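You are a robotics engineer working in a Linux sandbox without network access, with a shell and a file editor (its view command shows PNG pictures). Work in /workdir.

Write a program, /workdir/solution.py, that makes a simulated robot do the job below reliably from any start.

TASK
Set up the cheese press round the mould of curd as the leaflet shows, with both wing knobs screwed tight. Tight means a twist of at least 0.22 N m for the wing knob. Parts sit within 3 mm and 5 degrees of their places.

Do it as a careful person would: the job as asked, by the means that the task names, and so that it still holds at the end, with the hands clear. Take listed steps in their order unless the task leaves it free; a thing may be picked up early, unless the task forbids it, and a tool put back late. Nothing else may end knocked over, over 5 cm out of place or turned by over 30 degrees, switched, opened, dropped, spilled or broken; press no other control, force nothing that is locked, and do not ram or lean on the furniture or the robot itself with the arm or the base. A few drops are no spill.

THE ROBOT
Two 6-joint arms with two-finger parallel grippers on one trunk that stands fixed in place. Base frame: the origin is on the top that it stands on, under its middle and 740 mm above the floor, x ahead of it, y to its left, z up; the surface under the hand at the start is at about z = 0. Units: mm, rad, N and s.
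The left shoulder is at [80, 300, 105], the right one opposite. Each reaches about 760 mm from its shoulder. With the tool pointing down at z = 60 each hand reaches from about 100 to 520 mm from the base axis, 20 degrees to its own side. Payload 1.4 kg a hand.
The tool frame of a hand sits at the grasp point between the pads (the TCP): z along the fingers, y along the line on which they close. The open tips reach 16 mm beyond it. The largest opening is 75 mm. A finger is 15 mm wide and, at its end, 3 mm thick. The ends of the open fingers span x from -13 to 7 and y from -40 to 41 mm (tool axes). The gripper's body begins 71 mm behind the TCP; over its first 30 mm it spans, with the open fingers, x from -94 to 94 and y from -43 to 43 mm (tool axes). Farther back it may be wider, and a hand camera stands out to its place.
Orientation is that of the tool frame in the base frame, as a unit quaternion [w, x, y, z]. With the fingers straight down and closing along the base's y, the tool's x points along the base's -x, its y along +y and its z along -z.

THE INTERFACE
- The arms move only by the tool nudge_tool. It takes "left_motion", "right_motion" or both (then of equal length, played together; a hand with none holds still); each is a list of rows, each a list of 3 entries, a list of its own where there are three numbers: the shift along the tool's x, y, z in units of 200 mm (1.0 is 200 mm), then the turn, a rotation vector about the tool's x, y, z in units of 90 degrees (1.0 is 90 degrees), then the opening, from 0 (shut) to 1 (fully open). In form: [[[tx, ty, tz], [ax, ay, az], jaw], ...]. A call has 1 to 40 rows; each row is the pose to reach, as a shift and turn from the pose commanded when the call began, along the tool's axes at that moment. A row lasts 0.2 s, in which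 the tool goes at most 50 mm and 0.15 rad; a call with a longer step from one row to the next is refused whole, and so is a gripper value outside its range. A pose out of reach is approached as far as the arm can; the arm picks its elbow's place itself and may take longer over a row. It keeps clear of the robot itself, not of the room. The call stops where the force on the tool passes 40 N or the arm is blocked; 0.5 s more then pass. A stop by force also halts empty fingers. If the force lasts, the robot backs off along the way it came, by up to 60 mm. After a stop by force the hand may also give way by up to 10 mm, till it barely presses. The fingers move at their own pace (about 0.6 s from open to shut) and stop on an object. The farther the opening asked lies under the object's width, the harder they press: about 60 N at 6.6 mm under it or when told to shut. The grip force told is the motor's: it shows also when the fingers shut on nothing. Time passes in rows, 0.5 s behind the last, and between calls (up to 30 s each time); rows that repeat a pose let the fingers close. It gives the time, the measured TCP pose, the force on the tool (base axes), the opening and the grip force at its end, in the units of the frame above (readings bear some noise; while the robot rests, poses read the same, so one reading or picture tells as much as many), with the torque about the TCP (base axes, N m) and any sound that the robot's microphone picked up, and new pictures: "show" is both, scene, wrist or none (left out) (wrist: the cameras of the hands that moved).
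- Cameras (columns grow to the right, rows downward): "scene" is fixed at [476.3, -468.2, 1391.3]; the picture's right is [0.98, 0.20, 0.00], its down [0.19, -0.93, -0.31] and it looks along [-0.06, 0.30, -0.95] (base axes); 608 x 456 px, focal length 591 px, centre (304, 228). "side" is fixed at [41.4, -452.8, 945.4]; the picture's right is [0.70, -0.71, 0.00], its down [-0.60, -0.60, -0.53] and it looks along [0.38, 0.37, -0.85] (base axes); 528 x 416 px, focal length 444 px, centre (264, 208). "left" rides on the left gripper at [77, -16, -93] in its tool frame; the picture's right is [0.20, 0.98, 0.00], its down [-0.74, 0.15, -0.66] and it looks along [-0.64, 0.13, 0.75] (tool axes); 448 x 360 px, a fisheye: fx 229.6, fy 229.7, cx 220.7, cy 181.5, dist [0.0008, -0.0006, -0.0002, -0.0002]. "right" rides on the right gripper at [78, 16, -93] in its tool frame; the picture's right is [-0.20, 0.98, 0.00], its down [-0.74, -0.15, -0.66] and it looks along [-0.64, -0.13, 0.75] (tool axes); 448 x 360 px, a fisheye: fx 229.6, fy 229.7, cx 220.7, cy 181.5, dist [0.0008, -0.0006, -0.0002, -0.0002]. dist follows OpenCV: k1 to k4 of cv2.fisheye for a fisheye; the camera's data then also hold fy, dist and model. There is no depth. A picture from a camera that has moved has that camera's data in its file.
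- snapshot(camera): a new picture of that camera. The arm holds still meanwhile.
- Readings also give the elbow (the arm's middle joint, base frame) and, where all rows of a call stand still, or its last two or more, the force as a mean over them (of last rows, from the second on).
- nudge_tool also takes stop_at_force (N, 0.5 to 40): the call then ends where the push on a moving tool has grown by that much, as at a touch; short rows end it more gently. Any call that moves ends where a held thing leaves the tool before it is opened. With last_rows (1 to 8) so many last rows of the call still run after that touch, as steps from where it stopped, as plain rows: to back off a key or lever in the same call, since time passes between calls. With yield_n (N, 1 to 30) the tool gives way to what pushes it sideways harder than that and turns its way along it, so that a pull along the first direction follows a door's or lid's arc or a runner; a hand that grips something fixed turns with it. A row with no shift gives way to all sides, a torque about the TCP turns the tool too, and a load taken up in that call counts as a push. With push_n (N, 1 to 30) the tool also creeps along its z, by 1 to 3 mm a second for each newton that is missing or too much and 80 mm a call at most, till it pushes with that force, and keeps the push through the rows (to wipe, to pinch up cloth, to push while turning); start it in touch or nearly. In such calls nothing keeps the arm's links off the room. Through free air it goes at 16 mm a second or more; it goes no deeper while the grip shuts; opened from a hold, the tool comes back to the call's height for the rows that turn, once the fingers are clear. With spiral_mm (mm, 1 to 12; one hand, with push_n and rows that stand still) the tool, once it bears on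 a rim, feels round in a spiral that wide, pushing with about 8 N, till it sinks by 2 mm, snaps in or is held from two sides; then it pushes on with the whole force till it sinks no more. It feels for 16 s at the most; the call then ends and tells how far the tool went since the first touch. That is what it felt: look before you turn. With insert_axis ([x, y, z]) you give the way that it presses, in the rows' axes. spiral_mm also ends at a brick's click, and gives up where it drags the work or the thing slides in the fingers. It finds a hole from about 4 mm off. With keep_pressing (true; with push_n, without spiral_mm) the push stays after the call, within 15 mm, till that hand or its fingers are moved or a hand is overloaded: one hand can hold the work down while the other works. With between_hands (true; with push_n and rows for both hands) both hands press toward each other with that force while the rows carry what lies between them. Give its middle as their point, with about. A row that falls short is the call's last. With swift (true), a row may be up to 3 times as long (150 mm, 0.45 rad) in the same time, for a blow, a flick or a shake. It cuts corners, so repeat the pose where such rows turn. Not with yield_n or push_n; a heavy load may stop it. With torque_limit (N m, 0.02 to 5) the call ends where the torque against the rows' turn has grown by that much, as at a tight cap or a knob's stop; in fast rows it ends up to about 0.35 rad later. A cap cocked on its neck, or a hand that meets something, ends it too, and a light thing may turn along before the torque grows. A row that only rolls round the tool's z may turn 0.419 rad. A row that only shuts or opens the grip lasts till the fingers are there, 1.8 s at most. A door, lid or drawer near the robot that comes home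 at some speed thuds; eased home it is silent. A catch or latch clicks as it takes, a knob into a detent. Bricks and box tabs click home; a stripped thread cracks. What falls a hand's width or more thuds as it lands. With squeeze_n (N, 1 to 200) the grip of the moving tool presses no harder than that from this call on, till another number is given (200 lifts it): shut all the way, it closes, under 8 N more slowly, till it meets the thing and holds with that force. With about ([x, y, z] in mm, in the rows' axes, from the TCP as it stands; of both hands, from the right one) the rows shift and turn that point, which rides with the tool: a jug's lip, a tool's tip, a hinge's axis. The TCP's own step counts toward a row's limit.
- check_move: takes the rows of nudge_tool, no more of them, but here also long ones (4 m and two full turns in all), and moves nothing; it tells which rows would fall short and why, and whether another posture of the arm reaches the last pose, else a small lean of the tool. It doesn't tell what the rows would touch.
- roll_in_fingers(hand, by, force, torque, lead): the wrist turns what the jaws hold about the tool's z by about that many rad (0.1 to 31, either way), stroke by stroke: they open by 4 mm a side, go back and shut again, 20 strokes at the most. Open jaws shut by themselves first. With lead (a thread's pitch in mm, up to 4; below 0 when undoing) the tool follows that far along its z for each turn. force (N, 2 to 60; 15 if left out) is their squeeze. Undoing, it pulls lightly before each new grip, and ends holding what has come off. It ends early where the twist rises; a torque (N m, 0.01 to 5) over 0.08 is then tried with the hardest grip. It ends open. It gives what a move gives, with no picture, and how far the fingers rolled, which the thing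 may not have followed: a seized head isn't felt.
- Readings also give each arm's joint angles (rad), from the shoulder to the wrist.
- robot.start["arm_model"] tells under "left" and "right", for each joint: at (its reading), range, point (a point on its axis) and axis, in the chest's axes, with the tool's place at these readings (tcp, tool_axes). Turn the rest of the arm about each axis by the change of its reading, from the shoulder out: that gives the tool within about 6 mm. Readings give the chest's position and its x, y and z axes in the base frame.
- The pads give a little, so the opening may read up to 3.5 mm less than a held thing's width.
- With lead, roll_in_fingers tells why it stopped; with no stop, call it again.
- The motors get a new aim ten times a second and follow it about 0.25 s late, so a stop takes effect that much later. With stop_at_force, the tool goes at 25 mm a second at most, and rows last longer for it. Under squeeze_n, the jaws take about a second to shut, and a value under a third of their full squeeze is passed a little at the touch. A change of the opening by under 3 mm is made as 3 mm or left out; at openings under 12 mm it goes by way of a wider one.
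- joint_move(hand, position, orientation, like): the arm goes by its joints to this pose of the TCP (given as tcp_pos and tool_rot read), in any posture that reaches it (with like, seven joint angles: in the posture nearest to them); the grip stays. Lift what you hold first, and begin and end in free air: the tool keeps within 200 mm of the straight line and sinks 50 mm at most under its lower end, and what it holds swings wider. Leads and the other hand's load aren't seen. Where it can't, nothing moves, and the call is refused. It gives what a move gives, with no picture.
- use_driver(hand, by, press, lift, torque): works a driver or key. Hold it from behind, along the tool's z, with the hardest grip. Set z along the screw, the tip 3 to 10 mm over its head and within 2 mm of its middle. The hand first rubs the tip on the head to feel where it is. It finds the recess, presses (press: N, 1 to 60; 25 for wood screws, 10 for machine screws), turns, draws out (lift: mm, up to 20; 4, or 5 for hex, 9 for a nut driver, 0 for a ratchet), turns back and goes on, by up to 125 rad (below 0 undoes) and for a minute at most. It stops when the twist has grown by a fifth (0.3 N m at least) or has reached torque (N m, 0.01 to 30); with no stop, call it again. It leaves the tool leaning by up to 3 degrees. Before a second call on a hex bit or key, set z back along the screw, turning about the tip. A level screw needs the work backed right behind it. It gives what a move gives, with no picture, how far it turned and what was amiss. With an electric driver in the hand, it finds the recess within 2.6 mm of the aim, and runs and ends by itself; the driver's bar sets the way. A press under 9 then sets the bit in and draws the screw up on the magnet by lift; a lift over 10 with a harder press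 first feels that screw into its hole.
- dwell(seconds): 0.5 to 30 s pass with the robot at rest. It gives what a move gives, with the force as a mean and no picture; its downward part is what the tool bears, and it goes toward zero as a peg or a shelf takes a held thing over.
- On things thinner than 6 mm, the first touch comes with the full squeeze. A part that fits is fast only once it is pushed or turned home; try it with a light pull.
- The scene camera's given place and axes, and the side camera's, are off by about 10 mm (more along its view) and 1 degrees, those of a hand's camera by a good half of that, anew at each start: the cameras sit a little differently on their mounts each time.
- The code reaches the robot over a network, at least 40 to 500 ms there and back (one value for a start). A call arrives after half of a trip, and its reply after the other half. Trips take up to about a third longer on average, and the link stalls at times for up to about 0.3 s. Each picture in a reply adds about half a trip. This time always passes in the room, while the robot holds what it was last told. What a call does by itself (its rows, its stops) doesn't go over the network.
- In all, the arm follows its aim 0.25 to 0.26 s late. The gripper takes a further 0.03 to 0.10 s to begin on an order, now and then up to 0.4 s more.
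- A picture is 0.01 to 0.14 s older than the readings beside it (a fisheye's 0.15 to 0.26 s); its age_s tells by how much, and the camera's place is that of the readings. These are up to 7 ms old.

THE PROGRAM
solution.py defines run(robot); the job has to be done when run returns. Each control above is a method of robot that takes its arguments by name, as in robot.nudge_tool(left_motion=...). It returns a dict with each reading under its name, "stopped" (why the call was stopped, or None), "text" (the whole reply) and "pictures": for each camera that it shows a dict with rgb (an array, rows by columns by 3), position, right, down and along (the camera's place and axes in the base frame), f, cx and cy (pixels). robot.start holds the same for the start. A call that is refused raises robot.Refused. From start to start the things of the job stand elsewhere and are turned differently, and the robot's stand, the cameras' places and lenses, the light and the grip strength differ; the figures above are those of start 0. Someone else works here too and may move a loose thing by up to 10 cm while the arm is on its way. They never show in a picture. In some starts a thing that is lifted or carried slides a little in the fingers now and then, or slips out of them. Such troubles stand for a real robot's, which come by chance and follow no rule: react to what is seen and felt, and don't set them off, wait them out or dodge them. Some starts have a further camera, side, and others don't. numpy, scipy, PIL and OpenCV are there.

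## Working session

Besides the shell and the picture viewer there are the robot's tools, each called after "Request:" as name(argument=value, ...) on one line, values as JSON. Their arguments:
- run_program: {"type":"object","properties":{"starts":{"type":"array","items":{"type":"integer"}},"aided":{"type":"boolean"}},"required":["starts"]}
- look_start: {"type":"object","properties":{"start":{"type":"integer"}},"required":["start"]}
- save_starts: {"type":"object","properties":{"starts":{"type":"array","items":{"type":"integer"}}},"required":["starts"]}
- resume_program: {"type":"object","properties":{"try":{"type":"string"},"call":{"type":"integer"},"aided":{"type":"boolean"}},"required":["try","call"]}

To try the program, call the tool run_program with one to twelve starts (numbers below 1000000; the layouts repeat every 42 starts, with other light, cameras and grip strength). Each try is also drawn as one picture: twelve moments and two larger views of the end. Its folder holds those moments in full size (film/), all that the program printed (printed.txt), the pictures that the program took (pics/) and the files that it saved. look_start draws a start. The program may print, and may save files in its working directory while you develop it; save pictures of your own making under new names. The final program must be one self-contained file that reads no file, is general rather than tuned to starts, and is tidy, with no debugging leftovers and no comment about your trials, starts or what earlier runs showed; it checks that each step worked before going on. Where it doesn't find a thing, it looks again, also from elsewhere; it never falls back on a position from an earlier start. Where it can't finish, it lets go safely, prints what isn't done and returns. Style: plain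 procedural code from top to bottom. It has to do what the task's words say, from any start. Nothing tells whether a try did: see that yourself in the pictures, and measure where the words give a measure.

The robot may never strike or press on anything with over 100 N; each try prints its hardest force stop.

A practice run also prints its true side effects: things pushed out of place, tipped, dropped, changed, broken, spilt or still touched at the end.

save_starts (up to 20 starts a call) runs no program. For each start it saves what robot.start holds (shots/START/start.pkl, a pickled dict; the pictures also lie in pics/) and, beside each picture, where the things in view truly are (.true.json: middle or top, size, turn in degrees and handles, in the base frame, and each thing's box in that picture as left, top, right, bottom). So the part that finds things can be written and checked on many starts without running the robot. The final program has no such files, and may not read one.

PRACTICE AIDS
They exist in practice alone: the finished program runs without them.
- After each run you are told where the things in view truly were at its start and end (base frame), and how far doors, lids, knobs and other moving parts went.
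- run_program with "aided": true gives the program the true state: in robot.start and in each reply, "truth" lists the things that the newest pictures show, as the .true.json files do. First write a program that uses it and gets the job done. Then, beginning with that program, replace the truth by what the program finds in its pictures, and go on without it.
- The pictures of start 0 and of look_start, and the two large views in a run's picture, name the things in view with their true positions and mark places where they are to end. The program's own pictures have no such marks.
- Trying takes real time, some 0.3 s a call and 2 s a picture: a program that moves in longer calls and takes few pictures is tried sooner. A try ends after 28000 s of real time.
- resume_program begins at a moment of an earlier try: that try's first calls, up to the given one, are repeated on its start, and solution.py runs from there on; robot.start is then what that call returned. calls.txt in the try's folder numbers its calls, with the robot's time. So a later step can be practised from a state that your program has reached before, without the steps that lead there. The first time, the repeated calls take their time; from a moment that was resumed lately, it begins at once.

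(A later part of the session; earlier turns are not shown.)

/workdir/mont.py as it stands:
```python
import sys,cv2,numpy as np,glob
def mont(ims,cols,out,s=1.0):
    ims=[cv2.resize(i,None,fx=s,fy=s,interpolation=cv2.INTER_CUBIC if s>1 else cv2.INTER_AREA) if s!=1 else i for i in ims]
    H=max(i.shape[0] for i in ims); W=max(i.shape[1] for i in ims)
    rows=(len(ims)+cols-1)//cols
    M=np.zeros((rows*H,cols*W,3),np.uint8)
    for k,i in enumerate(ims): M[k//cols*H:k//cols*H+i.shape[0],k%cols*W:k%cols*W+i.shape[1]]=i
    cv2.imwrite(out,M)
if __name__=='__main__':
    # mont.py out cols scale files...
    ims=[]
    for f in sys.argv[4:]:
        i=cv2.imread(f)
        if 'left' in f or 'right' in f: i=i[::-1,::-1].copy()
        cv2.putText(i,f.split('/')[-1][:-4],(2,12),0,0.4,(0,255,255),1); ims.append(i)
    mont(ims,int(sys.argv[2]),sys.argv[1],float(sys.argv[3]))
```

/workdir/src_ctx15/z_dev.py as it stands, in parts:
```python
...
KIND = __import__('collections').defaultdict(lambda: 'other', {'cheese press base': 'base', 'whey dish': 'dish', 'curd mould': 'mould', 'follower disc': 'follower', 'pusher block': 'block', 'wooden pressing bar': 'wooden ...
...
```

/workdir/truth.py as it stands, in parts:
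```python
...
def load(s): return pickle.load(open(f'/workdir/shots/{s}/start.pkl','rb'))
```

```bash
cd /workdir && cp -r src src_ctx15 && W=190 ./lg 059_start216 '= fit follower' | head -70
```

```text
[113 ===== fit follower checkpoint 113 cpu 37 wall 328 MB 322
[114 would reach left [-0.37 -0.64 -0.67] [ 0.33 0.58 -0.74] None
[116 would reach right [ 0. 0. -1.] [ 1. -0. 0.] 9, 14, 15, 16 
[117 would reach right [ 0.45 0.14 -0.88] [-0.37 -0.87 -0.32] 11, 12, 13, 14, 15, 16 
[118 would reach right [ 0.46 -0.11 -0.88] [0.76 0.57 0.32] 8, 9, 10, 11, 12, 13, 14, 15, 16 
[119 would reach right [ 0.34 -0.32 -0.88] [0.94 0.12 0.32] 9, 10, 11, 12, 13, 14, 15, 16 
[120 would reach right [-0.34 0. -0.94] [ 0.94 -0. -0.34] 9, 13, 14, 15, 16 
[121 would reach right [ 0. 0. -1.] [-0.87 -0.5 0. ] 14, 15, 16 
[122 would reach right [ 0.64 0.04 -0.77] [-0.61 -0.58 -0.54] 10, 11, 12, 13, 14, 15, 16 
[123 would reach right [ 0. 0. -1.] [-1. 0. 0.] 13, 14, 15, 16 
[124 would reach right [ 0.34 -0. -0.94] [ 0.94 -0. 0.34] 9, 10, 11, 12, 13, 14, 15, 16 
[125 would reach right [ 0.3 -0.17 -0.94] [ 0.81 -0.47 0.34] 10, 11, 12, 13, 14, 15, 16 
[126 would reach right [ 0.45 0.14 -0.88] [-0.37 -0.87 -0.32] 11, 12, 13, 14, 15, 16 
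[127 would reach right [ 0.46 -0.11 -0.88] [0.76 0.57 0.32] 8, 9, 10, 11, 12, 13, 14, 15, 16 
[128 would reach left [-0.57 -0.28 -0.77] [ 0.82 -0.2 -0.54] 9 
[128 plan follower left cost 16.96 tilt 48 [-8.79 0. 31.39] None
[131 look 46 left 3 {'follower': 0.71}
[133 lined up anew 1 1 of 2
[133 look 47 left 2 {'follower': 0.08}
[134 lined up anew 0 1 of 1
[134 look 48 left 2 {'wooden_bar': 0.19, 'follower': 0.27}
[134 SETBACK the follower isn't where it was 
[135 look 49 scene 9 {'base': 0.62, 'follower': 0.14}
[136 look 50 side 9 {'base': 0.56}
[137 look 51 scene 9 {'follower': 0.14}
[137 search scene unsure [] missing []
[138 look 53 side 9 {}
[138 search side unsure [] missing []
[139 look 55 left 2 {'follower': 0.09}
[139 search left unsure [] missing []
[140 search right unsure [] missing []
[143 look 59 scene 9 {'follower': 0.04}
[143 forgot follower 0.04 -0.08 1
[143 search scene unsure [] missing ['follower']
[144 look 61 side 9 {'wooden_bar': 0.19}
[144 search side unsure [] missing ['follower']
[147 look 63 left 6 {}
[147 search left unsure [] missing ['follower']
[149 look 65 left 8 {}
[149 search left unsure [] missing ['follower']
[152 look 67 right 3 {}
[152 search right unsure [] missing ['follower']
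[155 look 69 left 9 {}
[155 search left unsure [] missing ['follower']
[158 search right unsure [] missing ['follower']
[162 look 73 left 6 {}
[162 search left unsure [] missing ['follower']
[165 look 75 left 9 {}
[165 search left unsure [] missing ['follower']
[168 look 77 right 8 {}
[168 search right unsure [] missing ['follower']
[171 look 79 left 9 {}
[171 search left unsure [] missing ['follower']
[174 search right unsure [] missing ['follower']
[177 look 83 left 3 {}
[177 search left unsure [] missing ['follower']
[179 look 85 left 5 {}
[179 search left unsure [] missing ['follower']
[182 look 87 right 2 {}
[182 search right unsure [] missing ['follower']
[185 look 89 left 9 {}
[185 search left unsure [] missing ['follower']
[188 search right unsure [] missing ['follower']
[191 look 93 left 6 {'follower': 0.4}
[191 placed follower seen [0.4] [ -0.73 -0.25 101.65] high 21.5 lean 1.6
[191 misfit 0.68 21.5 1.6 0
[193 look 94 left 9 {'follower': 0.4}
[193 placed follower seen [0.4] [ 0.18 -0.65 99.96] high 19.8 lean 0.2
[193 misfit 0.09 19.8 0.2 0
[195 look 95 left 7 {'follower': 0.4}
```

```bash
cd /workdir && cat src/i_grasp.py src/e_hand.py
```

```text
# ---------------------------------------------------------------- grasps

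WEIGHT = dict(dish=1.0, mould=3.0, follower=0.8, block=0.4, wooden_bar=0.9, metal_bar=1.6, spring=0.2, washer=0.0, knob=0.15, pin=0.1)
SPREAD = 18.0


def grasp(point, depth, tilt, width, turn=0, roll=0, cost=0.0):
    """The tool's pose on a part, with angles in degrees: the pads' middle line meets the point `depth` from the tips."""
    R = rz(turn * DEG) @ rx(roll * DEG) @ ry(-tilt * DEG) @ DOWN
    return Record(T=pose(R, np.array(point, float) - R @ [-0.42 * depth, 0, 16 - 0.9 * depth]), width=width,
                  cost=cost + 0.3 * (abs(tilt * DEG) - 0.3) ** 2, press=0.0)


def skim(x, tilt, width, cost):
    """A grasp of a thin part that lies flat: the fingers come down just clear of what it lies on, and are pressed on to that."""
    R = ry(-tilt * DEG) @ DOWN
    corner = np.array([x - 5.25 * (1 - tilt / 45), 0, 1.8])
    return Record(T=pose(R, corner - R @ [FINGER[0, 1], 0, FINGER[0, 0]]), width=width, cost=cost + 0.3 * (tilt * DEG) ** 2, press=3.0)


def bar_grasps(width, height, reach):
    """Grasps of a bar by its edges, deep or shallow, and by its faces."""
    places, tilts = range(-60, 61, 12), [*range(-30, 30, 15), *range(28, 80, 6)]
    return ([grasp((x, 0, z), depth, t, width, cost=(x / reach) ** 2 + extra) for x in places for t in tilts
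             for z, depth, extra in ((max(height - 5.5, 5), 7.5, 0), (height - 2.5, 6, 1))]
            + [grasp((x, side * (width / 2 - 9), height / 2), 10, t, height, 0, -90 * side, (x / 90) ** 2)
               for x in places for t in range(-30, 46, 15) for side in (1, -1)])


STEEP, SLANTED = (-15, 0, 10, 20, 28, 35, 42, 48), (0, 10, 20, 28, 35, 42, 46, 50, 54, 60, 66, 72, 80, 90, 105, 120)
GRASPS = dict(
    dish=[grasp(rz(a * DEG) @ (3 * np.tan((t - 20) * DEG), side * 58, 17), 5, t, 3, a) for t in STEEP for side in (1, -1)
          for a in range(0, 360, 15) if abs(wrap(a - 90 * (1 + side), 360)) > 40],
    mould=[grasp((8 * np.tan((t - 20) * DEG), side * 43, 63), 8, t, 4.5) for t in STEEP for side in (1, -1)],
    follower=[grasp((0, 0, z), 8, t, 42.5, cost=0.05 * (z - 28)) for t in STEEP + (54,) for z in (28, 32)],
    block=[grasp((0, 0, 16), 8, t, 56) for t in STEEP + (54,)],
    wooden_bar=bar_grasps(32, HEIGHT["wooden_bar"], 45)
    + [grasp((x, 0, 9.1), 7, t, 36.8, 0, roll, 4 + (x / 60) ** 2) for x in range(-60, 61, 24) for t in range(-15, 61, 15) for roll in (29.6, -29.6)],
    metal_bar=bar_grasps(29, HEIGHT["metal_bar"], 35) + [skim(x, t, 29, 1.5 + (x / 30) ** 2) for x in range(-36, 37, 12) for t in range(0, 61, 10)],
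    spring=[grasp((0, 0, z), depth, t, 21, cost=cost) for t in SLANTED for z, depth, cost in ((25, 9, 0), (25, 5, 0.25), (32, 4.5, 1.5))]
    + [grasp((0, 0, 19), 8, 17, 38, 0, 90, 0.5)],
    washer=[grasp((0, 0, 2.3), 5, t, 26.5) for t in SLANTED[:12]] + [skim(0, t, 26.5, 1.5) for t in SLANTED[:11]],
    knob=[grasp((0, 0, 17), depth, t, 48, 90, cost=0.08 * (8 - depth)) for t in SLANTED + (-60, -75, -90, -105, -120) for depth in (8, 4.5)]
    + [grasp((0, 0, 15), 4.5, t * side, 48, 90) for t in (135, 150, 165, 179) for side in (1, -1)]
    + [grasp((x, 0, 11.6), 6, t, 23, 0, roll, 1) for t in range(-15, 46, 15) for roll in (90, -90) for x in (-8, 8)],
    pin=[grasp((0, 0, 76), 7, t, 17) for t in SLANTED],
)
for dish_grasp in GRASPS["dish"]:
    sight_line = SPOUT.middle - apply(dish_grasp.T, np.array([77.0, 0, -93]))
    dish_grasp.cost += 1.5 * unit(sight_line)[0] ** 2 + 0.5 * (apply(inv(dish_grasp.T), SPOUT.middle)[0] < -25)
SYMMETRY = dict(dish=turns(1), mould=turns(24), follower=turns(24), block=turns(24), wooden_bar=turns(2), metal_bar=turns(2),
                spring=np.concatenate([turns(24), shift(0, 0, HEIGHT["spring"]) @ pose(rx(np.pi)) @ turns(24)]), washer=turns(24),
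                knob=turns(2), pin=turns(24))


def opening_for(width):
    return min(width + (SPREAD if width > 4 else 14), 75)


def holes_of(kind):
    return np.array([[-ROD_X, 0, 0], [ROD_X, 0, 0]]) if kind.endswith("bar") else np.zeros((1, 3))


def rod_feet(base):
    return apply(base, holes_of("bar"))


def lift_for(kind, where):
    """How far a part at that pose has to be lifted to come clear, be it of a rod that it is on."""
    holes = apply(where, holes_of(kind))
    on_rod = norm((holes[:, None] - rod_feet(world("base")))[..., :2]).min() < 7
    return max(40 if kind == "pin" else 30, on_rod * (ROD_TOP + 12 - holes[:, 2].min()))


def unrolled(kind, T):
    """The pose by which a part is taken: for a knob that has rolled on to a wing tip, the one with its wings level."""
    return T @ pose(rz(-np.arctan(T[2, 0] / T[2, 1]))) if kind == "knob" and abs(T[2, 1]) > 0.7 else T


def strain(hand, tools, widths, spread, ignore=(), extra=(), bold=0):
    """A cost for each series of tool poses (shape n, k, 4, 4) by how near it comes to things and to the joints' ends.
    Each degree of boldness gives up 3 mm of the room that the balls keep round the hand."""
    qs = joints_for(hand, tools)
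    room = joint_room(qs).min(1)
    within = (room > (0.0 if bold else 0.05)) & (tools[:, 0, 2, 3] > 5)
    tight = 0.1 / np.maximum(room, 0.03)
    cost = np.where(within, tight + 0.5 * tight ** 3 + 0.12 * ((qs[:, 0, 4] - np.pi / 2) ** 2 + qs[:, 0, 5] ** 2), np.inf)
    cost += np.maximum(60 - tools[:, 0, 0, 3], 0) / 20
    for T in arms[hand].mishaps:
        cost += 3 * np.exp(-(norm(tools[:, 0, :3, 3] - T[:3, 3]) / 60) ** 2 - ((tools[:, 0, :3, :3] - T[:3, :3]) ** 2).sum((1, 2)) / 0.25)
    for width in set(widths):
        good = np.flatnonzero(within & (widths == width))
        if len(good):
            balls = wary_balls(hand, opening_for(width) + spread)
            near = clearance(hand, qs[good].reshape(-1, 6), balls, ignore, extra, False, 12).reshape(len(good), -1).min(1)
            cost[good] += np.where(near > 1 - 3 * bold, 3 / np.maximum(near, 1) + 3 * np.maximum(1 - near, 0), np.inf)
    return cost


def pick_costs(hand, name, where, bold=0):
    """For each grasp of a part that lies at `where`: the cost of taking it so, and the best of the part's symmetries."""
    kind = frames[name].kind
    grasps, symmetry = GRASPS[kind], SYMMETRY[kind]
    at = (unrolled(kind, where) @ symmetry[None] @ np.array([g.T for g in grasps])[:, None]).reshape(-1, 4, 4)
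    widths = np.repeat([g.width for g in grasps], len(symmetry))
    costs = 6 * at[:, 2, 1] ** 2 * (kind in ROUND)
    good = (costs < 1) & (at[:, 2, 2] < 0.2) & (joint_room(joints_for(hand, shift(0, 0, lift_for(kind, where)) @ at)) > 0.04)
    if kind == "spring":
        good &= np.tile((where @ symmetry)[:, 2, 2] > -0.5, len(grasps))
    tools = np.stack([at[good] @ shift(0, 0, -back) for back in (0, 22, 60)], 1)
    costs[good] += strain(hand, tools, widths[good], 0, [name], [(kind, where)], bold)
    costs = np.where(good, costs, np.inf).reshape(len(grasps), -1)
    return costs.min(1), costs.argmin(1)


def place_costs(hand, name, seat, held_at, widths, bold=0):
    """For each tool pose on the part: the cost of putting the part in its seat so, the best way round, and the drop."""
    parts = np.array([seat_pose(seat, way) for way in seat.ways])
    at, widths = (parts[None] @ held_at[:, None]).reshape(-1, 4, 4), np.repeat(widths, len(parts))
    rise = seat.entry() - seat.height()
    costs = strain(hand, np.stack([shift(0, 0, rise + up) @ at for up in (0, 20)], 1), widths, -10, [name], bold=bold)
    costs += np.tile(seat.way_costs, len(held_at))
    drops, lowest = np.zeros(len(at)), np.full(len(at), np.inf)
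    for drop in seat.drops:
        todo = np.flatnonzero(np.isfinite(costs) & (lowest > 0.8 + 0.05 * drop))
        low = shift(0, 0, drop) @ at[todo]
        tools = np.stack([low, shift(0, 0, (rise - drop) / 2) @ low, low @ shift(0, 0, -20), low @ shift(0, 0, -45)], 1)
        cost = strain(hand, tools, widths[todo], -6, [name], bold=bold) + 0.05 * drop
        better = todo[cost < lowest[todo]]
        lowest[better], drops[better] = cost[cost < lowest[todo]], drop
    costs, drops = (costs + lowest).reshape(len(held_at), -1) / 2, drops.reshape(len(held_at), -1)
    return costs.min(1), costs.argmin(1), drops[np.arange(len(held_at)), costs.argmin(1)]


def free_spots(name):
    """Places on the top, the handiest first, where a part could be set down clear of everything."""
    grid = np.array([(x, y, 5.0) for x in range(170, 480, 25) for y in range(-450, 451, 25)])
    room = np.min([solid_distance(solid, grid) for solid in FIXTURES], 0)
    for other in set(things()) - {name}:
        for solid in MODELS[frames[other].kind].solids:
            room = np.minimum(room, np.min([solid_distance(solid, apply(inv(world(other)), grid + UP * z)) for z in (0, 12)], 0))
    room -= MODELS[frames[name].kind].radius
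    cost = np.where(room > 20, norm(grid[:, :2] - (250, 0)) / 300 - np.minimum(room, 90) / 60, np.inf)
    spots = []
    while np.isfinite(cost.min()) and len(spots) < 7:
        spots.append(grid[cost.argmin(), :2])
        cost[norm(grid[:, :2] - spots[-1]) < 90] = np.inf
    return spots


def stopovers(name):
    """Batches of poses in which a part may be set down to be taken anew, high on the press or on the top."""
    kind = frames[name].kind
    support = STOPOVER_SUPPORT.get(kind)

    def on_press(places):
        top = pose(rz(heading(world("base")[:3, 0])), apply(world(support), MODELS[support].middle * [1, 1, 2]))
        return [top @ pose(rz(angle * DEG), (x, 0, 0)) for angle, x in places if (ROD_X - abs(x)) * np.sin(angle * DEG) > 36]

    if support:
        yield on_press([(90, 0)] if kind == "spring" else [(angle, 0) for angle in (25, 40, 55, 125, 140, 155)])
    for count, spot in enumerate(free_spots(name)):
        if count == 3 and kind.endswith("bar"):
            yield on_press(itertools.product(range(32, 150, 13), (0, -35, 35) if kind == "metal_bar" else (0,)))
        yield [shift(*spot, 0) @ turn @ rest for rest in RESTING[kind] for turn in turns(1 if kind in ROUND and rest[2, 2] > 0.9 else 8)
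               if kind != "pin" or rest[2, 2] < 0.9]


def plan_grasp(name):
    """Chooses the hand and the grasp that take a part where it is."""
    kind, plans = kind_of(name), []
    for hand in SIDE:
        costs, symmetries = pick_costs(hand, name, world(name), 2)
        k = (costs + [g.cost for g in GRASPS[kind]]).argmin()
        plans.append(Record(hand=hand, grasp=GRASPS[kind][k], symmetry=SYMMETRY[kind][symmetries[k]], cost=costs[k]))
    return min(plans, key=lambda plan: plan.cost)


def plan_transfer(name, seat, bold=0):
    """Chooses the hand and the grasp that take a part to its seat, or else to a spot from where other grasps will."""
    kind, hands = frames[name].kind, list(SIDE)
    grasps = GRASPS[kind]
    own, widths, tools = np.array([g.cost for g in grasps]), np.array([g.width for g in grasps]), np.array([g.T for g in grasps])
    seating = np.concatenate([place_costs(hand, name, seat, tools, widths, bold)[0] + own for hand in hands])
    stops, costs, symmetries = [], [], []
    for count, batch in enumerate(itertools.chain([[world(name)]], stopovers(name))):
        for where in batch:
            found = [pick_costs(hand, name, where, bold) for hand in hands]
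            stops.append(where)
            costs.append(np.concatenate([cost for cost, _ in found]))
            symmetries.append(np.concatenate([symmetry for _, symmetry in found]))
        table = np.array(costs)
        onward = np.tile(seating, (len(stops) + 1, 1))
        for _ in range(4):
            to_go = (table + onward.min(0)).min(1)
            onward[1:] = 0.5 * table + np.tile(own, 2) + 2 + to_go[:, None]
            onward[1] = np.inf
        stop, choice = divmod((table[0] + onward).argmin(), len(seating))
        cost = table[0, choice] + onward[stop, choice]
        if cost < 4.5 + 2 * min(count, 1) + 0.7 * count or np.isinf(table[0].min()):
            break
    if cost > 25 and not bold or np.isinf(cost) and bold < 3:
        return plan_transfer(name, seat, bold + 1)
    grip, symmetry = grasps[choice % len(grasps)], SYMMETRY[kind][symmetries[0][choice]]
    tool = unrolled(kind, world(name)) @ symmetry @ grip.T
    return Record(hand=hands[choice // len(grasps)], grasp=grip, symmetry=symmetry, tool=tool, opening=opening_for(grip.width),
                  poses=np.array([tool @ shift(0, 0, -60), tool @ shift(0, 0, -22), shift(0, 0, -3) @ tool, shift(0, 0, 30) @ tool]),
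                  cost=cost, pick_cost=table[0].min(),
                  spot=stops[stop - 1] @ SYMMETRY[kind][symmetries[stop - 1][choice]] if stop else None)


def plan_shove(name):
    """Chooses a hand, its pose with shut fingers behind a part, and a push that takes the part to where it can be gripped,
    or at least toward the open."""
    kind, where, plans = kind_of(name), world(name), []
    rim, middle = thing_balls(kind, where), middle_of(name)
    others = [(FIXTURES, np.eye(4))] + [(MODELS[frames[other].kind].solids, world(other)) for other in things() if other != name]
    tips = np.array([grasp((0, 0, 0), 1, tilt, 0, turn, roll).T for tilt in (-20, 0, 20, 35, 48) for turn in range(0, 360, 30) for roll in (0, -20, 20)])
    shut, floor = np.zeros(len(tips)), world("base")[2, 3] + PLATE_TOP if foot_height(name) > 25 and kind in LEVELS else 0
    for way, side in np.swapaxes(turns(16)[:, :3, :2], 1, 2) if foot_height(name) < floor + 4 else ():
        room = least_distances(rim[:, :3] + way * np.array([0, 25, 50, 80])[:, None, None], rim[:, 3], others, 30)
        if room[:3].min() < min(room[0], 5) - 2 or middle[0] + 50 * way[0] < min(middle[0], 60):
            continue
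        beyond = min(18 if room[3] > room[0] + 10 else np.inf, *(pick_costs(hand, name, shift(*50 * way) @ where)[0].min() for hand in SIDE))
        for aside, hand in itertools.product((0, -8, 8), SIDE) if np.isfinite(beyond) else ():
            lane = rim[np.abs((rim[:, :3] - middle) @ side - aside) < 14]
            start = shift(*(middle + aside * side + way * (((lane[:, :3] - middle) @ way - lane[:, 3]).min() - 11))[:2], floor + 5)
            tools = np.stack([shift(*step) @ start @ tips for step in (0 * UP, 40 * UP, 30 * way, 60 * way, 60 * way + 40 * UP)], 1)
            costs = strain(hand, tools[:, :2], shut, -14, bold=2) + strain(hand, tools[:, 2:], shut, -14, [name], bold=2)
            costs += 2 * np.abs(tools[:, 0, :3, 0] @ way) + 0.3 * abs(aside)
            poses = tools[costs.argmin(), [1, 0, 2, 3, 4]]
            plans.append(Record(hand=hand, tool=poses[1], poses=poses, opening=0, way=way, cost=costs.min() + beyond))
    return min(plans, key=lambda plan: plan.cost, default=Record(cost=np.inf))


# ---------------------------------------------------------------- the hands in the filter
# An arm's errors are six joint offsets, a shift of its foot, and a small twist of the tool that changes with posture.

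CAMERA_MOUNT = {"left": pose(rot([-0.5991, -0.4877, 1.304]), (77.5, -16.0, -93.5)),
                "right": pose(rot([-0.5151, -0.6324, 1.6898]), (77.5, 16.0, -93.5))}
POSTURE_SIGMAS = np.r_[[2.0] * 3, [0.4 * DEG] * 3]
ARM_SIGMAS = np.r_[[1.6 * DEG] * 6, 6, 6, 5, POSTURE_SIGMAS]
arms = {}


def add_hand(hand, q, gap):
    arms[hand] = Record(q=q, command=q, errors=np.zeros(15), gain=None, bias=np.zeros(6), jaw=1.0, held=None, weight=0.0, mishaps=[])
    frames[hand] = Record(kind="palm", parent=None, T=None, block=new_block(ARM_SIGMAS), arm=arms[hand])
    locate_hand(hand)
    put(hand + " camera", world(hand) @ CAMERA_MOUNT[hand], (5, 5, 0.5 * DEG, 0.5 * DEG), hand)
    for name in fingers(hand):
        frames[name] = Record(kind="finger_" + name[-1], parent=hand, T=None, block=np.zeros(0, int), arm=None)
    set_gap(hand, gap)


def fingers(hand):
    return [hand + " finger a", hand + " finger b"]


def set_gap(hand, gap):
    arms[hand].gap = gap
    for name, side in zip(fingers(hand), (1, -1)):
        frames[name].T = shift(0, side * (gap / 2 if gap > 0.4 else -1.15), 0)


def posture_twist(hand):
    return pose(rot(arms[hand].errors[12:]), arms[hand].errors[9:12])


def true_pose(hand, q):
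    """Where the tool really is at these joint readings."""
    errors = arms[hand].errors
    return shift(*errors[6:9]) @ fk(hand, q + errors[:6]) @ posture_twist(hand)


def joints_for(hand, T):
    """The joint readings at which the tool really is at T."""
    errors = arms[hand].errors
    return ik(hand, shift(*-errors[6:9]) @ T @ inv(posture_twist(hand))) - errors[:6]


def locate_hand(hand):
    arm = arms[hand]
    frames[hand].T = true_pose(hand, arm.q)
    arm.gain = np.hstack([arm_jacobian(hand, arm.q + arm.errors[:6]), np.eye(6)[:, :3] @ frames[hand].T[:3, :3].T, np.eye(6)])


def lose_posture(hand, times=1.5):
    """Allows for the tool being less well placed than was thought."""
    block = frames[hand].block[9:]
    belief.cov[block, block] += (times * POSTURE_SIGMAS) ** 2


def hand_moved(hand, q):
    """Takes a new joint reading; what was known of the posture's twist fades with the way gone."""
    arm, block = arms[hand], frames[hand].block[9:]
    way = norm(q - arm.q)
    keep = np.exp(-way / 1.2 - 0.02 * min(way / (2 * DEG), 1))
    belief.cov[block, :] *= keep
    belief.cov[:, block] *= keep
    belief.cov[block, block] += (1 - keep ** 2) * POSTURE_SIGMAS ** 2
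    arm.q, arm.errors = q, arm.errors * np.r_[np.ones(9), np.full(6, keep)]
    locate_hand(hand)


# ---------------------------------------------------------------- the arms as balls, and how far they are from things

def finger_balls():
    balls = []
    for z in (14.6, 11, 7, 2, -4, -11, -19, -28, -38, -50):
        front, back, inner, outer = (np.interp(-z, -FINGER[:, 0], FINGER[:, k]) for k in range(1, 5))
        r = (outer - inner) / 2
        balls += [(x, inner + r, z, r) for x in np.linspace(front - r, back + r, int((front - back - 2 * r) / max(3.5, 1.2 * r)) + 2)]
    return np.array(balls)


FINGER_BALLS = finger_balls()
BODY_BALLS = np.array([(x, y, -73, 15) for x in np.linspace(-85, -7, 6) for y in np.linspace(-34, 34, 5)]
                      + [(-44, 0, z, 34) for z in (-108, -135)] + [(-78, y, -95, 22) for y in (-10, 10)])
CAMERA_BALLS = np.array([(84, -18, -104, 22)] + [(-10 + 80 * t, -16 * t, -120 + 12 * t, 10) for t in np.linspace(0, 1, 8)])
LINK_BALLS = np.array([  # the link, the share of the way along it, the offset to its outer side, the radius
    (0, 0.1, 0, 45), (0, 0.4, 0, 42), (0, 0.7, 0, 42), (1, 0, 0, 50), (1, 0.08, 48, 46), (1, 0.26, 43, 43), (1, 0.43, 33, 42), (1, 0.6, 23, 42),
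    (1, 0.78, 13, 44), (2, 0, 0, 48), (2, 0.4, 40, 42), (2, 1, 64, 40), (2, 0.5, 0, 44), (2, 1, 0, 42)])
FIXTURES = model(tube(56, 0, 90), tube(44, 80, 1200, x=-25), box((770, 1200), (-2000, 2000), (0, 2000)),
                 *[piece for y in (-300, 300) for piece in (box((20, 100), (y - 118, y + 118), (0, 48)), tube(74, 0, 135, x=60, y=y))]).solids
KEEP_OUT = FIXTURES + model(*[box((21, 92), (y - 113, y + 113), (0, 61)) for y in (-300, 300)]).solids


def hand_balls(hand, gap):
    """Rows of centre and radius in the tool frame."""
    opened = FINGER_BALLS + [0, gap / 2, 0, 0]
    return np.vstack([opened, opened * [1, -1, 1, 1], BODY_BALLS, CAMERA_BALLS * [1, SIDE[hand], 1, 1]])


def wary_balls(hand, gap):
    """The hand's balls, swollen the more the farther they are from the fingertips."""
    balls = hand_balls(hand, gap)
    balls[:, 3] += np.clip(-0.05 * balls[:, 2], 0, 4)
    return balls


def link_balls(hand, q):
    """Centres and radii of the balls that cover an arm's links."""
    errors, k = arms[hand].errors, LINK_BALLS[:, 0].astype(int)
    joints = np.stack(arm_points(hand, q + errors[:6])[:4], -2)
    along = np.diff(joints, axis=-2)
    outer = unit(np.cross(along, np.cross(along[..., :1, :], along[..., 1:2, :])))
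    return (joints[..., k, :] + LINK_BALLS[:, 1:2] * along[..., k, :] + LINK_BALLS[:, 2:3] * outer[..., k, :] + errors[6:9]), LINK_BALLS[:, 3]


def thing_balls(kind, T):
    edges = MODELS[kind].edges
    edges = edges[::max(3, len(edges) // 120)]
    return np.column_stack([apply(T, edges[:, :3]), np.abs(edges[:, 6]) * (np.abs(edges[:, 6]) < 5)])


def carried_balls(hand, gap=None):
    held = arms[hand].held
    balls = hand_balls(hand, arms[hand].gap if gap is None else gap)
    return balls if held is None else np.vstack([balls, thing_balls(frames[held].kind, frames[held].T)])


def hidden_by_links(eye, ray, length, hands):
    covered = np.zeros(len(ray), bool)
    for hand in set(hands) & set(arms):
        centres, radii = link_balls(hand, arms[hand].q)
        centres, radii = np.vstack([centres, apply(world(hand), CAMERA_BALLS[:, :3] * [1, SIDE[hand], 1])]) - eye, np.r_[radii, CAMERA_BALLS[:, 3] - 2]
        if norm(centres[len(LINK_BALLS)]) < 40:
            centres, radii = centres[:-14], radii[:-14]
        along = np.clip(ray @ centres.T, 0, length[:, None])
        covered |= (norm(centres - ray[:, None] * along[..., None]) < radii).any(1)
    return covered


def things():
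    """The names of the things that are known and are not in a hand."""
    return [name for name, frame in frames.items() if frame.kind and not set(chain(name)) & set(SIDE)]


def least_distances(points, radii, obstacles, limit):
    """For each row of balls the least distance, up to a limit, from obstacles given as solids and their pose."""
    least = np.full(len(points), float(limit))
    rows, radii = np.repeat(np.arange(len(points)), len(radii)), np.tile(radii, len(points))
    points = points.reshape(-1, 3).astype(np.float32)
    x, y, z = points.T.copy()
    z -= radii
    for solids, where in obstacles:
        corners = apply(where, np.vstack([solid.corners for solid in solids]))
        low, high = corners.min(0) - limit, corners.max(0) + limit
        near = np.flatnonzero(z < high[2])
        near = near[(x[near] + radii[near] > low[0]) & (x[near] - radii[near] < high[0])]
        near = near[(y[near] + radii[near] > low[1]) & (y[near] - radii[near] < high[1])]
        if len(near):
            local = apply(inv(where), points[near])
            np.minimum.at(least, rows[near], np.min([solid_distance(solid, local) for solid in solids], 0) - radii[near])
    return least


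def carry(T, balls):
    return balls[:, :3] @ np.swapaxes(T[..., :3, :3], -1, -2) + T[..., None, :3, 3]


def clearance(hand, qs, balls, ignore=(), extra=(), other_arm=True, limit=40.0):
    """For rows of joint readings: the least distance of the arm, and of these balls in its tool frame, from everything.
    The robot keeps clear of its own body by its readings, so that is judged both by them and by the true pose."""
    T = true_pose(hand, qs)
    links, link_radii = link_balls(hand, qs)
    points, radii = np.concatenate([carry(T, balls), links[:, 3:]], 1), np.r_[balls[:, 3], link_radii[3:]]
    fixtures, keep_out = ([([solid], np.eye(4)) for solid in solids] for solids in (FIXTURES, KEEP_OUT))
    loose = [(frames[name].kind, world(name)) for name in things() if name not in ignore] + list(extra)
    least = least_distances(points, radii, fixtures + [(MODELS[kind].solids, where) for kind, where in loose], limit)
    least = np.minimum(least, (points[..., 2] - radii).min(1))
    near = T[:, 0, 3] < 290
    least[near] = np.minimum(least[near], least_distances(carry(fk(hand, qs[near]), balls), balls[:, 3] - 3, keep_out, limit))
    mine, my_radii = coarse_balls(hand, T, links, link_radii)
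    upper_arm, wrist = np.linspace(links[:, 0], links[:, 2], 7, axis=1), len(link_radii) - 1
    least = np.minimum(least, (norm(mine[:, wrist:, None] - upper_arm[:, None]) - my_radii[wrist:, None] - 33).min((1, 2)))
    if other_arm:
        other = OTHER[hand]
        theirs, their_radii = coarse_balls(other, world(other), *link_balls(other, arms[other].q))
        least = np.minimum(least, (norm(mine[:, :, None] - theirs) - my_radii[:, None] - their_radii).min((1, 2)) - 10)
    return least


def coarse_balls(hand, T, links, link_radii):
    balls = np.array([(-44, 0, -120, 45), (-44, 0, -65, 78), (-8, 0, -12, 48), (84, -18 * SIDE[hand], -104, 25), (35, -8 * SIDE[hand], -112, 25)], float)
    if arms[hand].held:
        shape, where = MODELS[frames[arms[hand].held].kind], frames[arms[hand].held].T
        spread_along = [(x, 28) for x in range(-95, 96, 38)] if shape.radius > 100 else [(0, shape.radius)]
        balls = np.vstack([balls, [(*apply(where, shape.middle + [x, 0, 0]), radius) for x, radius in spread_along]])
    return np.concatenate([links, carry(T, balls)], -2), np.r_[link_radii, balls[:, 3]]
```

```bash
cd /workdir && W=200 ./lg 059_start244 '= set_base' | head -30; W=200 ./lg 059_start244 '= turn knob 1' | grep -v "look\|search" | head -150 | cut -c1-150 | awk 'NR<12 || NR>70' | head -70
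```

```text
[8 ===== set_base base checkpoint 8 cpu 19 wall 90 MB 322
[8 goal [573.37 116.42 -5.64] -166
[8 truth base [595, 92, 112] [0, 224] -8 0
[8 mine [600.87 91.67 -5.64] 171.6 base [600.87 91.67 -5.64] 171.6
[8 drag right 3.1 [-25.87 -11.46 0. ] z 94 tilt 68
[10 look 13 right 6 {'base': 0.56}
[12 look 14 right 6 {'base': 0.55}
[14 gap 7.6
[15 pull 3 [7.79 0.22 2.01] [10, 4.8, -1.9]
[16 pull 4.5 [ 5.23 -0.97 1.6 ] [9, 5.2, 0.1]
[17 pull 6 [ 3.39 -1.36 1.47] [8.8, 3.7, 0.2]
[20 look 15 right 6 {'base': 0.56}
[21 look 16 right 6 {'base': 0.58}
[21 truth base [577, 85, 112] [0, 224] -3 0
[21 mine [582.13 85.73 -3.1 ] 176.1 base [582.13 85.73 -3.1 ] 176.1
[21 drag left 4.2 [-11.19 59.43 -2.23] z 114 tilt 68
[24 look 17 left 1 {'base': 0.72}
[26 look 18 left 1 {'base': 0.74}
[30 gap 7.6
[31 pull 3 [6.86 0.86 3.38] [7.5, -4, -2.2]
[34 look 19 left 2 {'base': 0.69}
[35 look 20 left 2 {'base': 0.67}
[35 truth base [574, 120, 112] [0, 224] 11 0
[35 mine [580.59 119.99 -1.28] -168 base [580.59 119.99 -1.28] -168
[35 drag right 3.2 [-6.65 -6.05 -4.67] z 94 tilt 68
[38 look 21 right 6 {'base': 0.56}
[40 look 22 right 6 {'base': 0.57}
[44 gap 7.7
[45 pull 3 [4.54 2.86 3.5 ] [7.6, 7.7, -0.7]
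[46 pull 4.5 [2.7 0.88 2.87] [6.2, 7.6, 0.7]
[543 ===== turn knob 1 checkpoint 543 cpu 96 wall 1300 MB 322
[550 grip left 47 len 30 tilt 90 roll 0 askew 1 gap 7.2 b571,117,0/13 k663,138,220/45
[552 turned 29 0.11 home [-0. 0.] [0.3, -0.16, 0.07] [-4.3, 0.2, -0.1]
[562 grip left 17.4 len 48 tilt 85 roll 0 askew 39 gap 7.1 b571,117,0/13 k663,138,220/16
[564 turned 48 0.09 home [-0. 0.] [0.25, 0.04, 0.04] [-5.5, 0.2, -0.7]
[574 grip left 17.6 len 12 tilt 90 roll 0 askew 6 gap 6.8 b571,117,0/13 k663,138,220/-57
[576 turned 12 0.08 home [-0. 0.] [0.14, -0.19, 0.04] [-4.4, -0.8, 0.4]
[585 grip left 48.9 len 12 tilt 90 roll -10 askew -16 gap 7.4 b571,117,0/13 k663,138,220/-69
[587 turned 12 0.08 home [0. 0.] [0.1, 0.1, 0.06] [3.8, -3.1, 0.7]
[598 grip left 48.4 len 56 tilt 80 roll 10 askew 20 gap 7.3 b571,117,0/13 k663,138,220/-81
[600 turned 55 0.11 home [-0. 0.] [-0.1, 0.05, 0.08] [-3.6, -0.5, 0.4]
[868 placed knob 1 seen [0.62] [ 95.78 -0.41 217.69] high -2.5 lean 0.4
[868 SETBACK no hand gets at the wings of the knob 1 
[872 placed knob 1 seen [0.62] [ 95.79 0. 217.77] high -2.4 lean 0.4
[872 SETBACK no hand gets at the wings of the knob 1 
[876 placed knob 1 seen [0.64] [ 95.68 -0.29 217.54] high -2.6 lean 0.4
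[876 SETBACK no hand gets at the wings of the knob 1 
[880 placed knob 1 seen [0.63] [ 95.45 0.07 217.76] high -2.4 lean 0.4
[880 SETBACK no hand gets at the wings of the knob 1 
[884 placed knob 1 seen [0.6] [ 95.75 0.09 217.72] high -2.5 lean 0.4
[884 SETBACK no hand gets at the wings of the knob 1 
[888 placed knob 1 seen [0.63] [ 95.74 -0.27 217.54] high -2.6 lean 0.4
[888 SETBACK no hand gets at the wings of the knob 1 
[892 placed knob 1 seen [0.63] [ 95.84 -0.07 217.82] high -2.4 lean 0.4
[892 SETBACK no hand gets at the wings of the knob 1 
[896 placed knob 1 seen [0.62] [ 95.84 -0. 217.77] high -2.4 lean 0.4
[896 SETBACK no hand gets at the wings of the knob 1 
[900 placed knob 1 seen [0.62] [ 95.53 -0.11 217.62] high -2.6 lean 0.4
[900 SETBACK no hand gets at the wings of the knob 1 
```

```bash
cd /workdir && W=200 ./lg 059_start215 '= fit knob 2' | head -75
```

```text
[639 ===== fit knob 2 checkpoint 639 cpu 103 wall 1830 MB 323
[640 would reach left [-0. -0. -1.] [-1. -0.07 0. ] 14 
[641 would reach left [-0. -0. -1.] [-1. -0.07 0. ] 14 
[642 would reach left [-0. -0. -1.] [-1. -0.07 0. ] 14 
[643 would reach left [-0. -0. -1.] [-1. -0.07 0. ] 14 
[644 would reach left [-0. -0. -1.] [-1. -0.07 0. ] 14 
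[645 would reach left [-0. -0. -1.] [-1. -0.07 0. ] 14 
[646 would reach left [-0. -0. -1.] [-1. -0.07 0. ] 14 
[647 would reach left [-0. -0. -1.] [-1. -0.07 0. ] 14 
[648 would reach left [-0. -0. -1.] [-1. -0.07 0. ] 14 
[649 would reach left [-0. -0. -1.] [-1. -0.07 0. ] 14 
[650 would reach left [-0. -0. -1.] [-1. -0.07 0. ] 14 
[651 would reach left [-0. -0. -1.] [-1. -0.07 0. ] 14 
[652 would reach left [-0. -0. -1.] [-1. -0.07 0. ] 14 
[653 would reach left [-0. -0. -1.] [-1. -0.07 0. ] 14 
[654 would reach left [-0. -0. -1.] [-1. -0.07 0. ] 14 
[656 would reach right [-0.34 0. -0.94] [ 0.94 -0. -0.34] 9, 13, 14, 15, 16 
[657 would reach right [ 0.46 -0.11 -0.88] [0.76 0.57 0.32] 8, 9, 10, 11, 12, 13, 14, 15, 16 
[658 would reach left [-0.5 -0.29 -0.82] [ 0.71 0.41 -0.57] 10, 12, 13, 14 
[659 would reach right [ 0.3 0.17 -0.94] [-0.81 -0.47 -0.34] 13, 14, 15, 16 
[660 would reach right [ 0. 0. -1.] [0.87 0.5 0. ] 8, 9, 10, 11, 12, 13, 14, 15, 16 
[661 would reach right [ 0.53 0.36 -0.77] [-0.24 -0.81 -0.54] 14, 15, 16 
[662 would reach right [-0.64 0.04 -0.77] [ 0.61 -0.58 -0.54] 10, 13, 14, 15 
[663 would reach left [-0.53 -0.36 -0.77] [ 0.24 0.81 -0.54] 12, 13 
[664 would reach right [ 0. 0. -1.] [-1. 0. 0.] 13, 14, 15 
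[665 would reach left [-0.57 -0.28 -0.77] [ 0.82 -0.2 -0.54] 9, 10, 11, 12, 13, 14, 15, 16 
[666 would reach right [ 0. 0. -1.] [-0.5 -0.87 0. ] 12, 13 
[667 would reach right [ 0.34 -0. -0.94] [ 0.94 -0. 0.34] 9, 12, 13 
[668 would reach right [-0.34 0. -0.94] [ 0.94 -0. -0.34] 9, 13, 14, 15, 16 
[669 would reach left [-0.5 -0.29 -0.82] [ 0.71 0.41 -0.57] 10, 12, 13 
[670 would reach right [ 0.46 -0.11 -0.88] [0.76 0.57 0.32] 8, 9, 10, 11, 12, 13, 14, 15, 16 
[670 shove knob 2 right 25.2 8273.1 [0.71 0.71 0. ] [[ 0.46 -0.11 -0.88]
 15.14 -155.55 18.47]]
[674 lined up anew 0 0 of 1
[674 look 169 right 1 {'knob 2': 0.01}
[675 look 170 right 1 {'knob 2': 0.02}
[675 SETBACK the knob 2 isn't where it was 
[676 look 171 scene 9 {'base': 0.7}
[677 look 172 side 9 {'base': 0.66}
[681 look 173 scene 10 {'knob 2': 0.06}
[681 forgot knob 2 0.06 0 1
[681 search scene unsure ['knob 2'] missing []
[682 search side unsure ['knob 2'] missing []
[683 search left unsure ['knob 2'] missing []
[684 search right unsure [] missing []
[687 search scene unsure [] missing []
[688 search side unsure [] missing []
[689 would reach right [ 0.34 0.32 -0.88] [ 0.94 -0.12 0.32] 10, 11, 12, 13, 14, 15, 16 
[690 would reach right [-0.17 0.3 -0.94] [-0.87 -0.5 0. ] None
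[690 shove knob 2 right 25.5 inf [0.92 0.38 0. ] [[ -0.17 0.3 -0.94]
 9.03 -84.7 19.19]]
[704 search scene unsure ['knob 2'] missing []
[705 search side unsure ['knob 2'] missing []
[706 search left unsure ['knob 2'] missing []
[707 search right unsure ['knob 2'] missing []
[708 search scene unsure ['knob 2'] missing []
[709 search side unsure ['knob 2'] missing []
[711 search right unsure [] missing []
[712 would reach right [-0.51 0.49 -0.71] [ 0.51 -0.49 -0.71] None
[712 plan knob 2 right cost 13.4 tilt 90 [-17.28 5.71 11.6 ] [[ 1. -0. 0. ]
 283.4 -150. 9.17]]
[714 SETBACK the knob 2 has moved 
[715 look 202 scene 9 {'base': 0.72}
[716 look 203 side 9 {'base': 0.65}
[717 search scene unsure ['knob 2'] missing []
[718 search side unsure ['knob 2'] missing []
[719 search left unsure ['knob 2'] missing []
[720 search right unsure ['knob 2'] missing []
[723 search scene unsure ['knob 2'] missing []
[724 search side unsure ['knob 2'] missing []
[726 search right unsure [] missing []
[727 would reach right [-0.49 0.51 -0.71] [ 0.49 -0.51 -0.71] None
[728 would reach right [-0.46 -0.11 -0.88] [-0.76 0.57 0.32] 15, 16 
[730 would reach left [-0.34 0. -0.94] [0. 1. 0.] None
[730 shove knob 2 left 8.7 6.6 [0.38 0.92 0. ] [[ -0.34 0. -0.94]
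```

```bash
cd /workdir && W=200 ./lg 059_start215 '= fit knob 2' | tail -n +75 | grep -v "search" | head -50 | cut -c1-170; cat > t82.py <<'E'
from dev import *
run=sys.argv[1]; kind=sys.argv[2]; last=None
for f in sorted(glob.glob(f'runs/{run}/dbg/*.pkl')):
    d=pickle.load(open(f,'rb'))
    now=[(t['centre'],t['yaw'],t['tilt']) for t in d['truth'] if KIND[t['name']]==kind and t['centre'][2]<60 and t['centre'][0]<200]
    if now and now!=last: print(os.path.basename(f),d['state']['calls'],now); last=now
E
./py t82.py 059_start215 knob | tail; ./py t82.py 059_start216 follower | tail
```

```text
[730 shove knob 2 left 8.7 6.6 [0.38 0.92 0. ] [[ -0.34 0. -0.94]
 60.92 -61.21 19.19]]
[762 plan knob 2 left cost inf tilt 0 [-0. -3.36 25.8 ] None
[762 SETBACK there is no way to take the knob 2 
[763 look 241 scene 9 {'base': 0.72}
[764 look 242 side 9 {'base': 0.68}
[773 forgot knob 2 0.4 0.39 0.74
[783 plan knob 2 left cost inf tilt 0 [-0. -3.36 25.8 ] None
[783 SETBACK there is no way to take the knob 2 
[784 look 265 scene 9 {'base': 0.71}
[785 look 266 side 9 {'base': 0.67}
[788 look 271 left 5 {'knob 2': 0.39}
[794 look 279 left 10 {'knob 2': 0.29}
[794 forgot knob 2 0.29 0.39 0.72
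[820 plan knob 2 left cost inf tilt 0 [-0. -3.36 25.8 ] None
[820 SETBACK there is no way to take the knob 2 
[821 look 299 scene 9 {'base': 0.72}
[822 look 300 side 9 {'base': 0.68}
[823 forgot knob 2 0.49 0.43 1
[876 look 343 left 7 {'knob 2': 0.38}
[876 placed knob 2 seen [0.38] [-95.68 1.66 217.58] high -2.5 lean 1.6
[876 SETBACK the knob 2 isn't seen in its seat 
[877 look 344 scene 9 {'base': 0.73}
[878 look 345 side 9 {'base': 0.67}
[914 plan knob 2 left cost inf tilt 0 [-0. -3.36 25.8 ] None
[914 SETBACK there is no way to take the knob 2 
[915 look 378 scene 9 {'base': 0.71}
[916 look 379 side 9 {'base': 0.68}
[925 look 392 left 10 {'knob 2': 0.25}
[925 plan knob 2 left cost inf tilt 0 [-0. -3.36 25.8 ] None
[925 SETBACK there is no way to take the knob 2 
[926 look 394 scene 9 {'base': 0.72}
[927 look 395 side 9 {'base': 0.67}
[930 look 400 left 10 {'knob 2': 0.33}
[936 look 408 left 10 {'knob 2': 0.25}
[936 plan knob 2 left cost inf tilt 0 [-0. -3.36 25.8 ] None
[936 SETBACK there is no way to take the knob 2 
[937 look 410 scene 9 {'base': 0.72}
[938 look 411 side 9 {'base': 0.68}
[941 look 416 left 10 {'knob 2': 0.25}
[947 look 424 left 10 {'knob 2': 0.28}
[947 plan knob 2 left cost inf tilt 0 [-0. -3.36 25.8 ] None
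[947 SETBACK there is no way to take the knob 2 
[948 look 426 scene 9 {'base': 0.73}
[949 look 427 side 9 {'base': 0.68}
[952 look 432 left 10 {'knob 2': 0.33}
[958 look 440 left 10 {'knob 2': 0.27}
[958 plan knob 2 left cost inf tilt 0 [-0. -3.36 25.8 ] None
[958 SETBACK there is no way to take the knob 2 
[959 look 442 scene 9 {'base': 0.73}
001_scene.pkl 1 [([133.0, -150.0, 10.0], 17.0, 90), ([40.0, -149.0, 10.0], 95.0, 90)]
136_right.pkl 443 [([131.0, -151.0, 40.0], 18.0, 90), ([40.0, -149.0, 10.0], 95.0, 90)]
137_right.pkl 445 [([40.0, -149.0, 10.0], 95.0, 90)]
169_right.pkl 674 [([27.0, -81.0, 9.0], 110.0, 117)]
187_scene.pkl 704 [([55.0, -46.0, 9.0], 134.0, 90)]
219_scene.pkl 744 [([69.0, -9.0, 9.0], 176.0, 117)]
001_scene.pkl 1 [([31.0, -147.0, 23.0], 6.0, 0)]
047_left.pkl 133 [([-39.0, -143.0, 23.0], 6.0, 0)]
```

```bash
cd /workdir && W=200 ./lg 059_start244 '= turn knob 1' | grep "grip\|turned" | tail -24 | cut -c1-130; cat ck.py; ls runs/059_start244/ck
```

```text
[715 grip left 18.1 len 56 tilt 80 roll 10 askew 34 gap 5.7 b572,117,0/13 k664,139,218/-158
[717 turned 55 0.11 home [-0. -0.] [-0.1, 0.3, 0.08] [-3.8, -0.3, 0]
[729 grip left 17.8 len 24 tilt 90 roll 0 askew 0 gap 5.2 b572,117,0/13 k664,139,218/129
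[731 turned 24 0.12 home [-0. 0.] [-0.11, -0.12, 0.08] [-5, -0.7, -0.3]
[741 grip left 48.2 len 12 tilt 90 roll -10 askew -21 gap 5.4 b572,117,0/13 k664,139,218/105
[743 turned 12 0.07 home [-0. 0.] [0.1, 0.13, 0.05] [4.4, -2, 0.9]
[753 grip left 48.9 len 56 tilt 80 roll 10 askew 15 gap 5.3 b572,117,0/13 k664,139,218/93
[755 turned 56 0.03 home [-0. 0.] [-0.08, 0.09, 0.02] [-1.2, -1.8, 0.6]
[761 grip left 48.7 len 15 tilt 80 roll 10 askew -1 gap 5.1 b572,117,0/13 k664,139,217/38
[763 turned 15 0.12 home [-0. 0.] [-0.08, -0.03, 0.08] [-4.3, -0.5, 0.2]
[768 grip left 17.9 len 56 tilt 80 roll 10 askew 34 gap 5.1 b572,117,0/13 k664,139,217/22
[770 turned 55 0.1 home [-0. -0.] [-0.1, 0.17, 0.07] [-3.1, -0.6, 0]
[782 grip left 17.8 len 24 tilt 90 roll 0 askew 1 gap 4.6 b572,117,0/13 k664,139,217/-51
[784 turned 24 0.05 home [-0. 0.] [0.05, -0.12, 0] [-5.3, -0.1, -0.3]
[794 grip left 48.2 len 12 tilt 90 roll -10 askew -21 gap 4.8 b572,117,0/13 k664,139,217/-75
[796 turned 11 0.11 home [-0. 0.] [0, 0.19, 0.09] [4.9, -1.6, 1.5]
[807 grip left 48.9 len 56 tilt 80 roll 10 askew 15 gap 4.8 b572,117,0/13 k664,139,217/-87
[809 turned 55 0.09 home [-0. 0.] [-0.11, 0.1, 0.06] [-3, -2.1, 0.7]
[814 grip left 48.6 len 16 tilt 80 roll 10 askew 0 gap 4.5 b572,117,0/13 k664,139,217/-142
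[816 turned 16 0.1 home [-0. 0.] [0.09, 0.02, 0.05] [-4.7, -1, 0.6]
[822 grip left 18.1 len 56 tilt 80 roll 10 askew 35 gap 4.5 b572,117,0/13 k664,139,217/-157
[824 turned 55 0.1 home [-0. -0.] [-0.19, 0.13, 0.06] [-4.5, -0.6, -0.6]
[837 grip left 17.8 len 25 tilt 90 roll 0 askew 0 gap 4 b572,117,0/14 k664,139,217/129
[839 turned 25 0.13 home [-0. -0.] [0.08, -0.07, 0.08] [-5.5, 0.1, 0.3]
from dev import *
def ck(run,n):
    c=pickle.load(open(f'/workdir/runs/{run}/ck/{n}.pkl','rb')); load_state(c['state']); return c
def why(name,top=6):
    """the best grasps with what limits them"""
    kind=kind_of(name); where=world(name); rows=[]
    for h in SIDE:
        for g in GRASPS[kind]:
            for sy in SYMMETRY[kind]:
                at=where@sy@g.T
                if at[2,2]>=0.2: continue
                tools=np.array([at@shift(0,0,-b) for b in (0,22,60)]); qs=joints_for(h,tools); room=joint_room(qs).min()
                if room<0: continue
                rows.append((clearance(h,qs,wary_balls(h,opening_for(g.width)),[name],[(kind,where)],False,12).min(),h,at,qs,g,room))
    rows.sort(key=lambda r:-r[0])
    for c,h,at,qs,g,room in rows[:top]:
        b=wary_balls(h,opening_for(g.width)); al=things()
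        each={o:round(clearance(h,qs,b,[x for x in al if x!=o],(),False,12).min(),1) for o in al+[None]}
        print(h,round(c,1),'room',round(room,2),'tcp',at[:3,3].round(),'z',at[:3,2].round(2),'w',g.width,{o:v for o,v in each.items() if v<each[None] or o is None})
104.pkl
145.pkl
172.pkl
228.pkl
288.pkl
345.pkl
379.pkl
417.pkl
451.pkl
481.pkl
50.pkl
543.pkl
8.pkl
```

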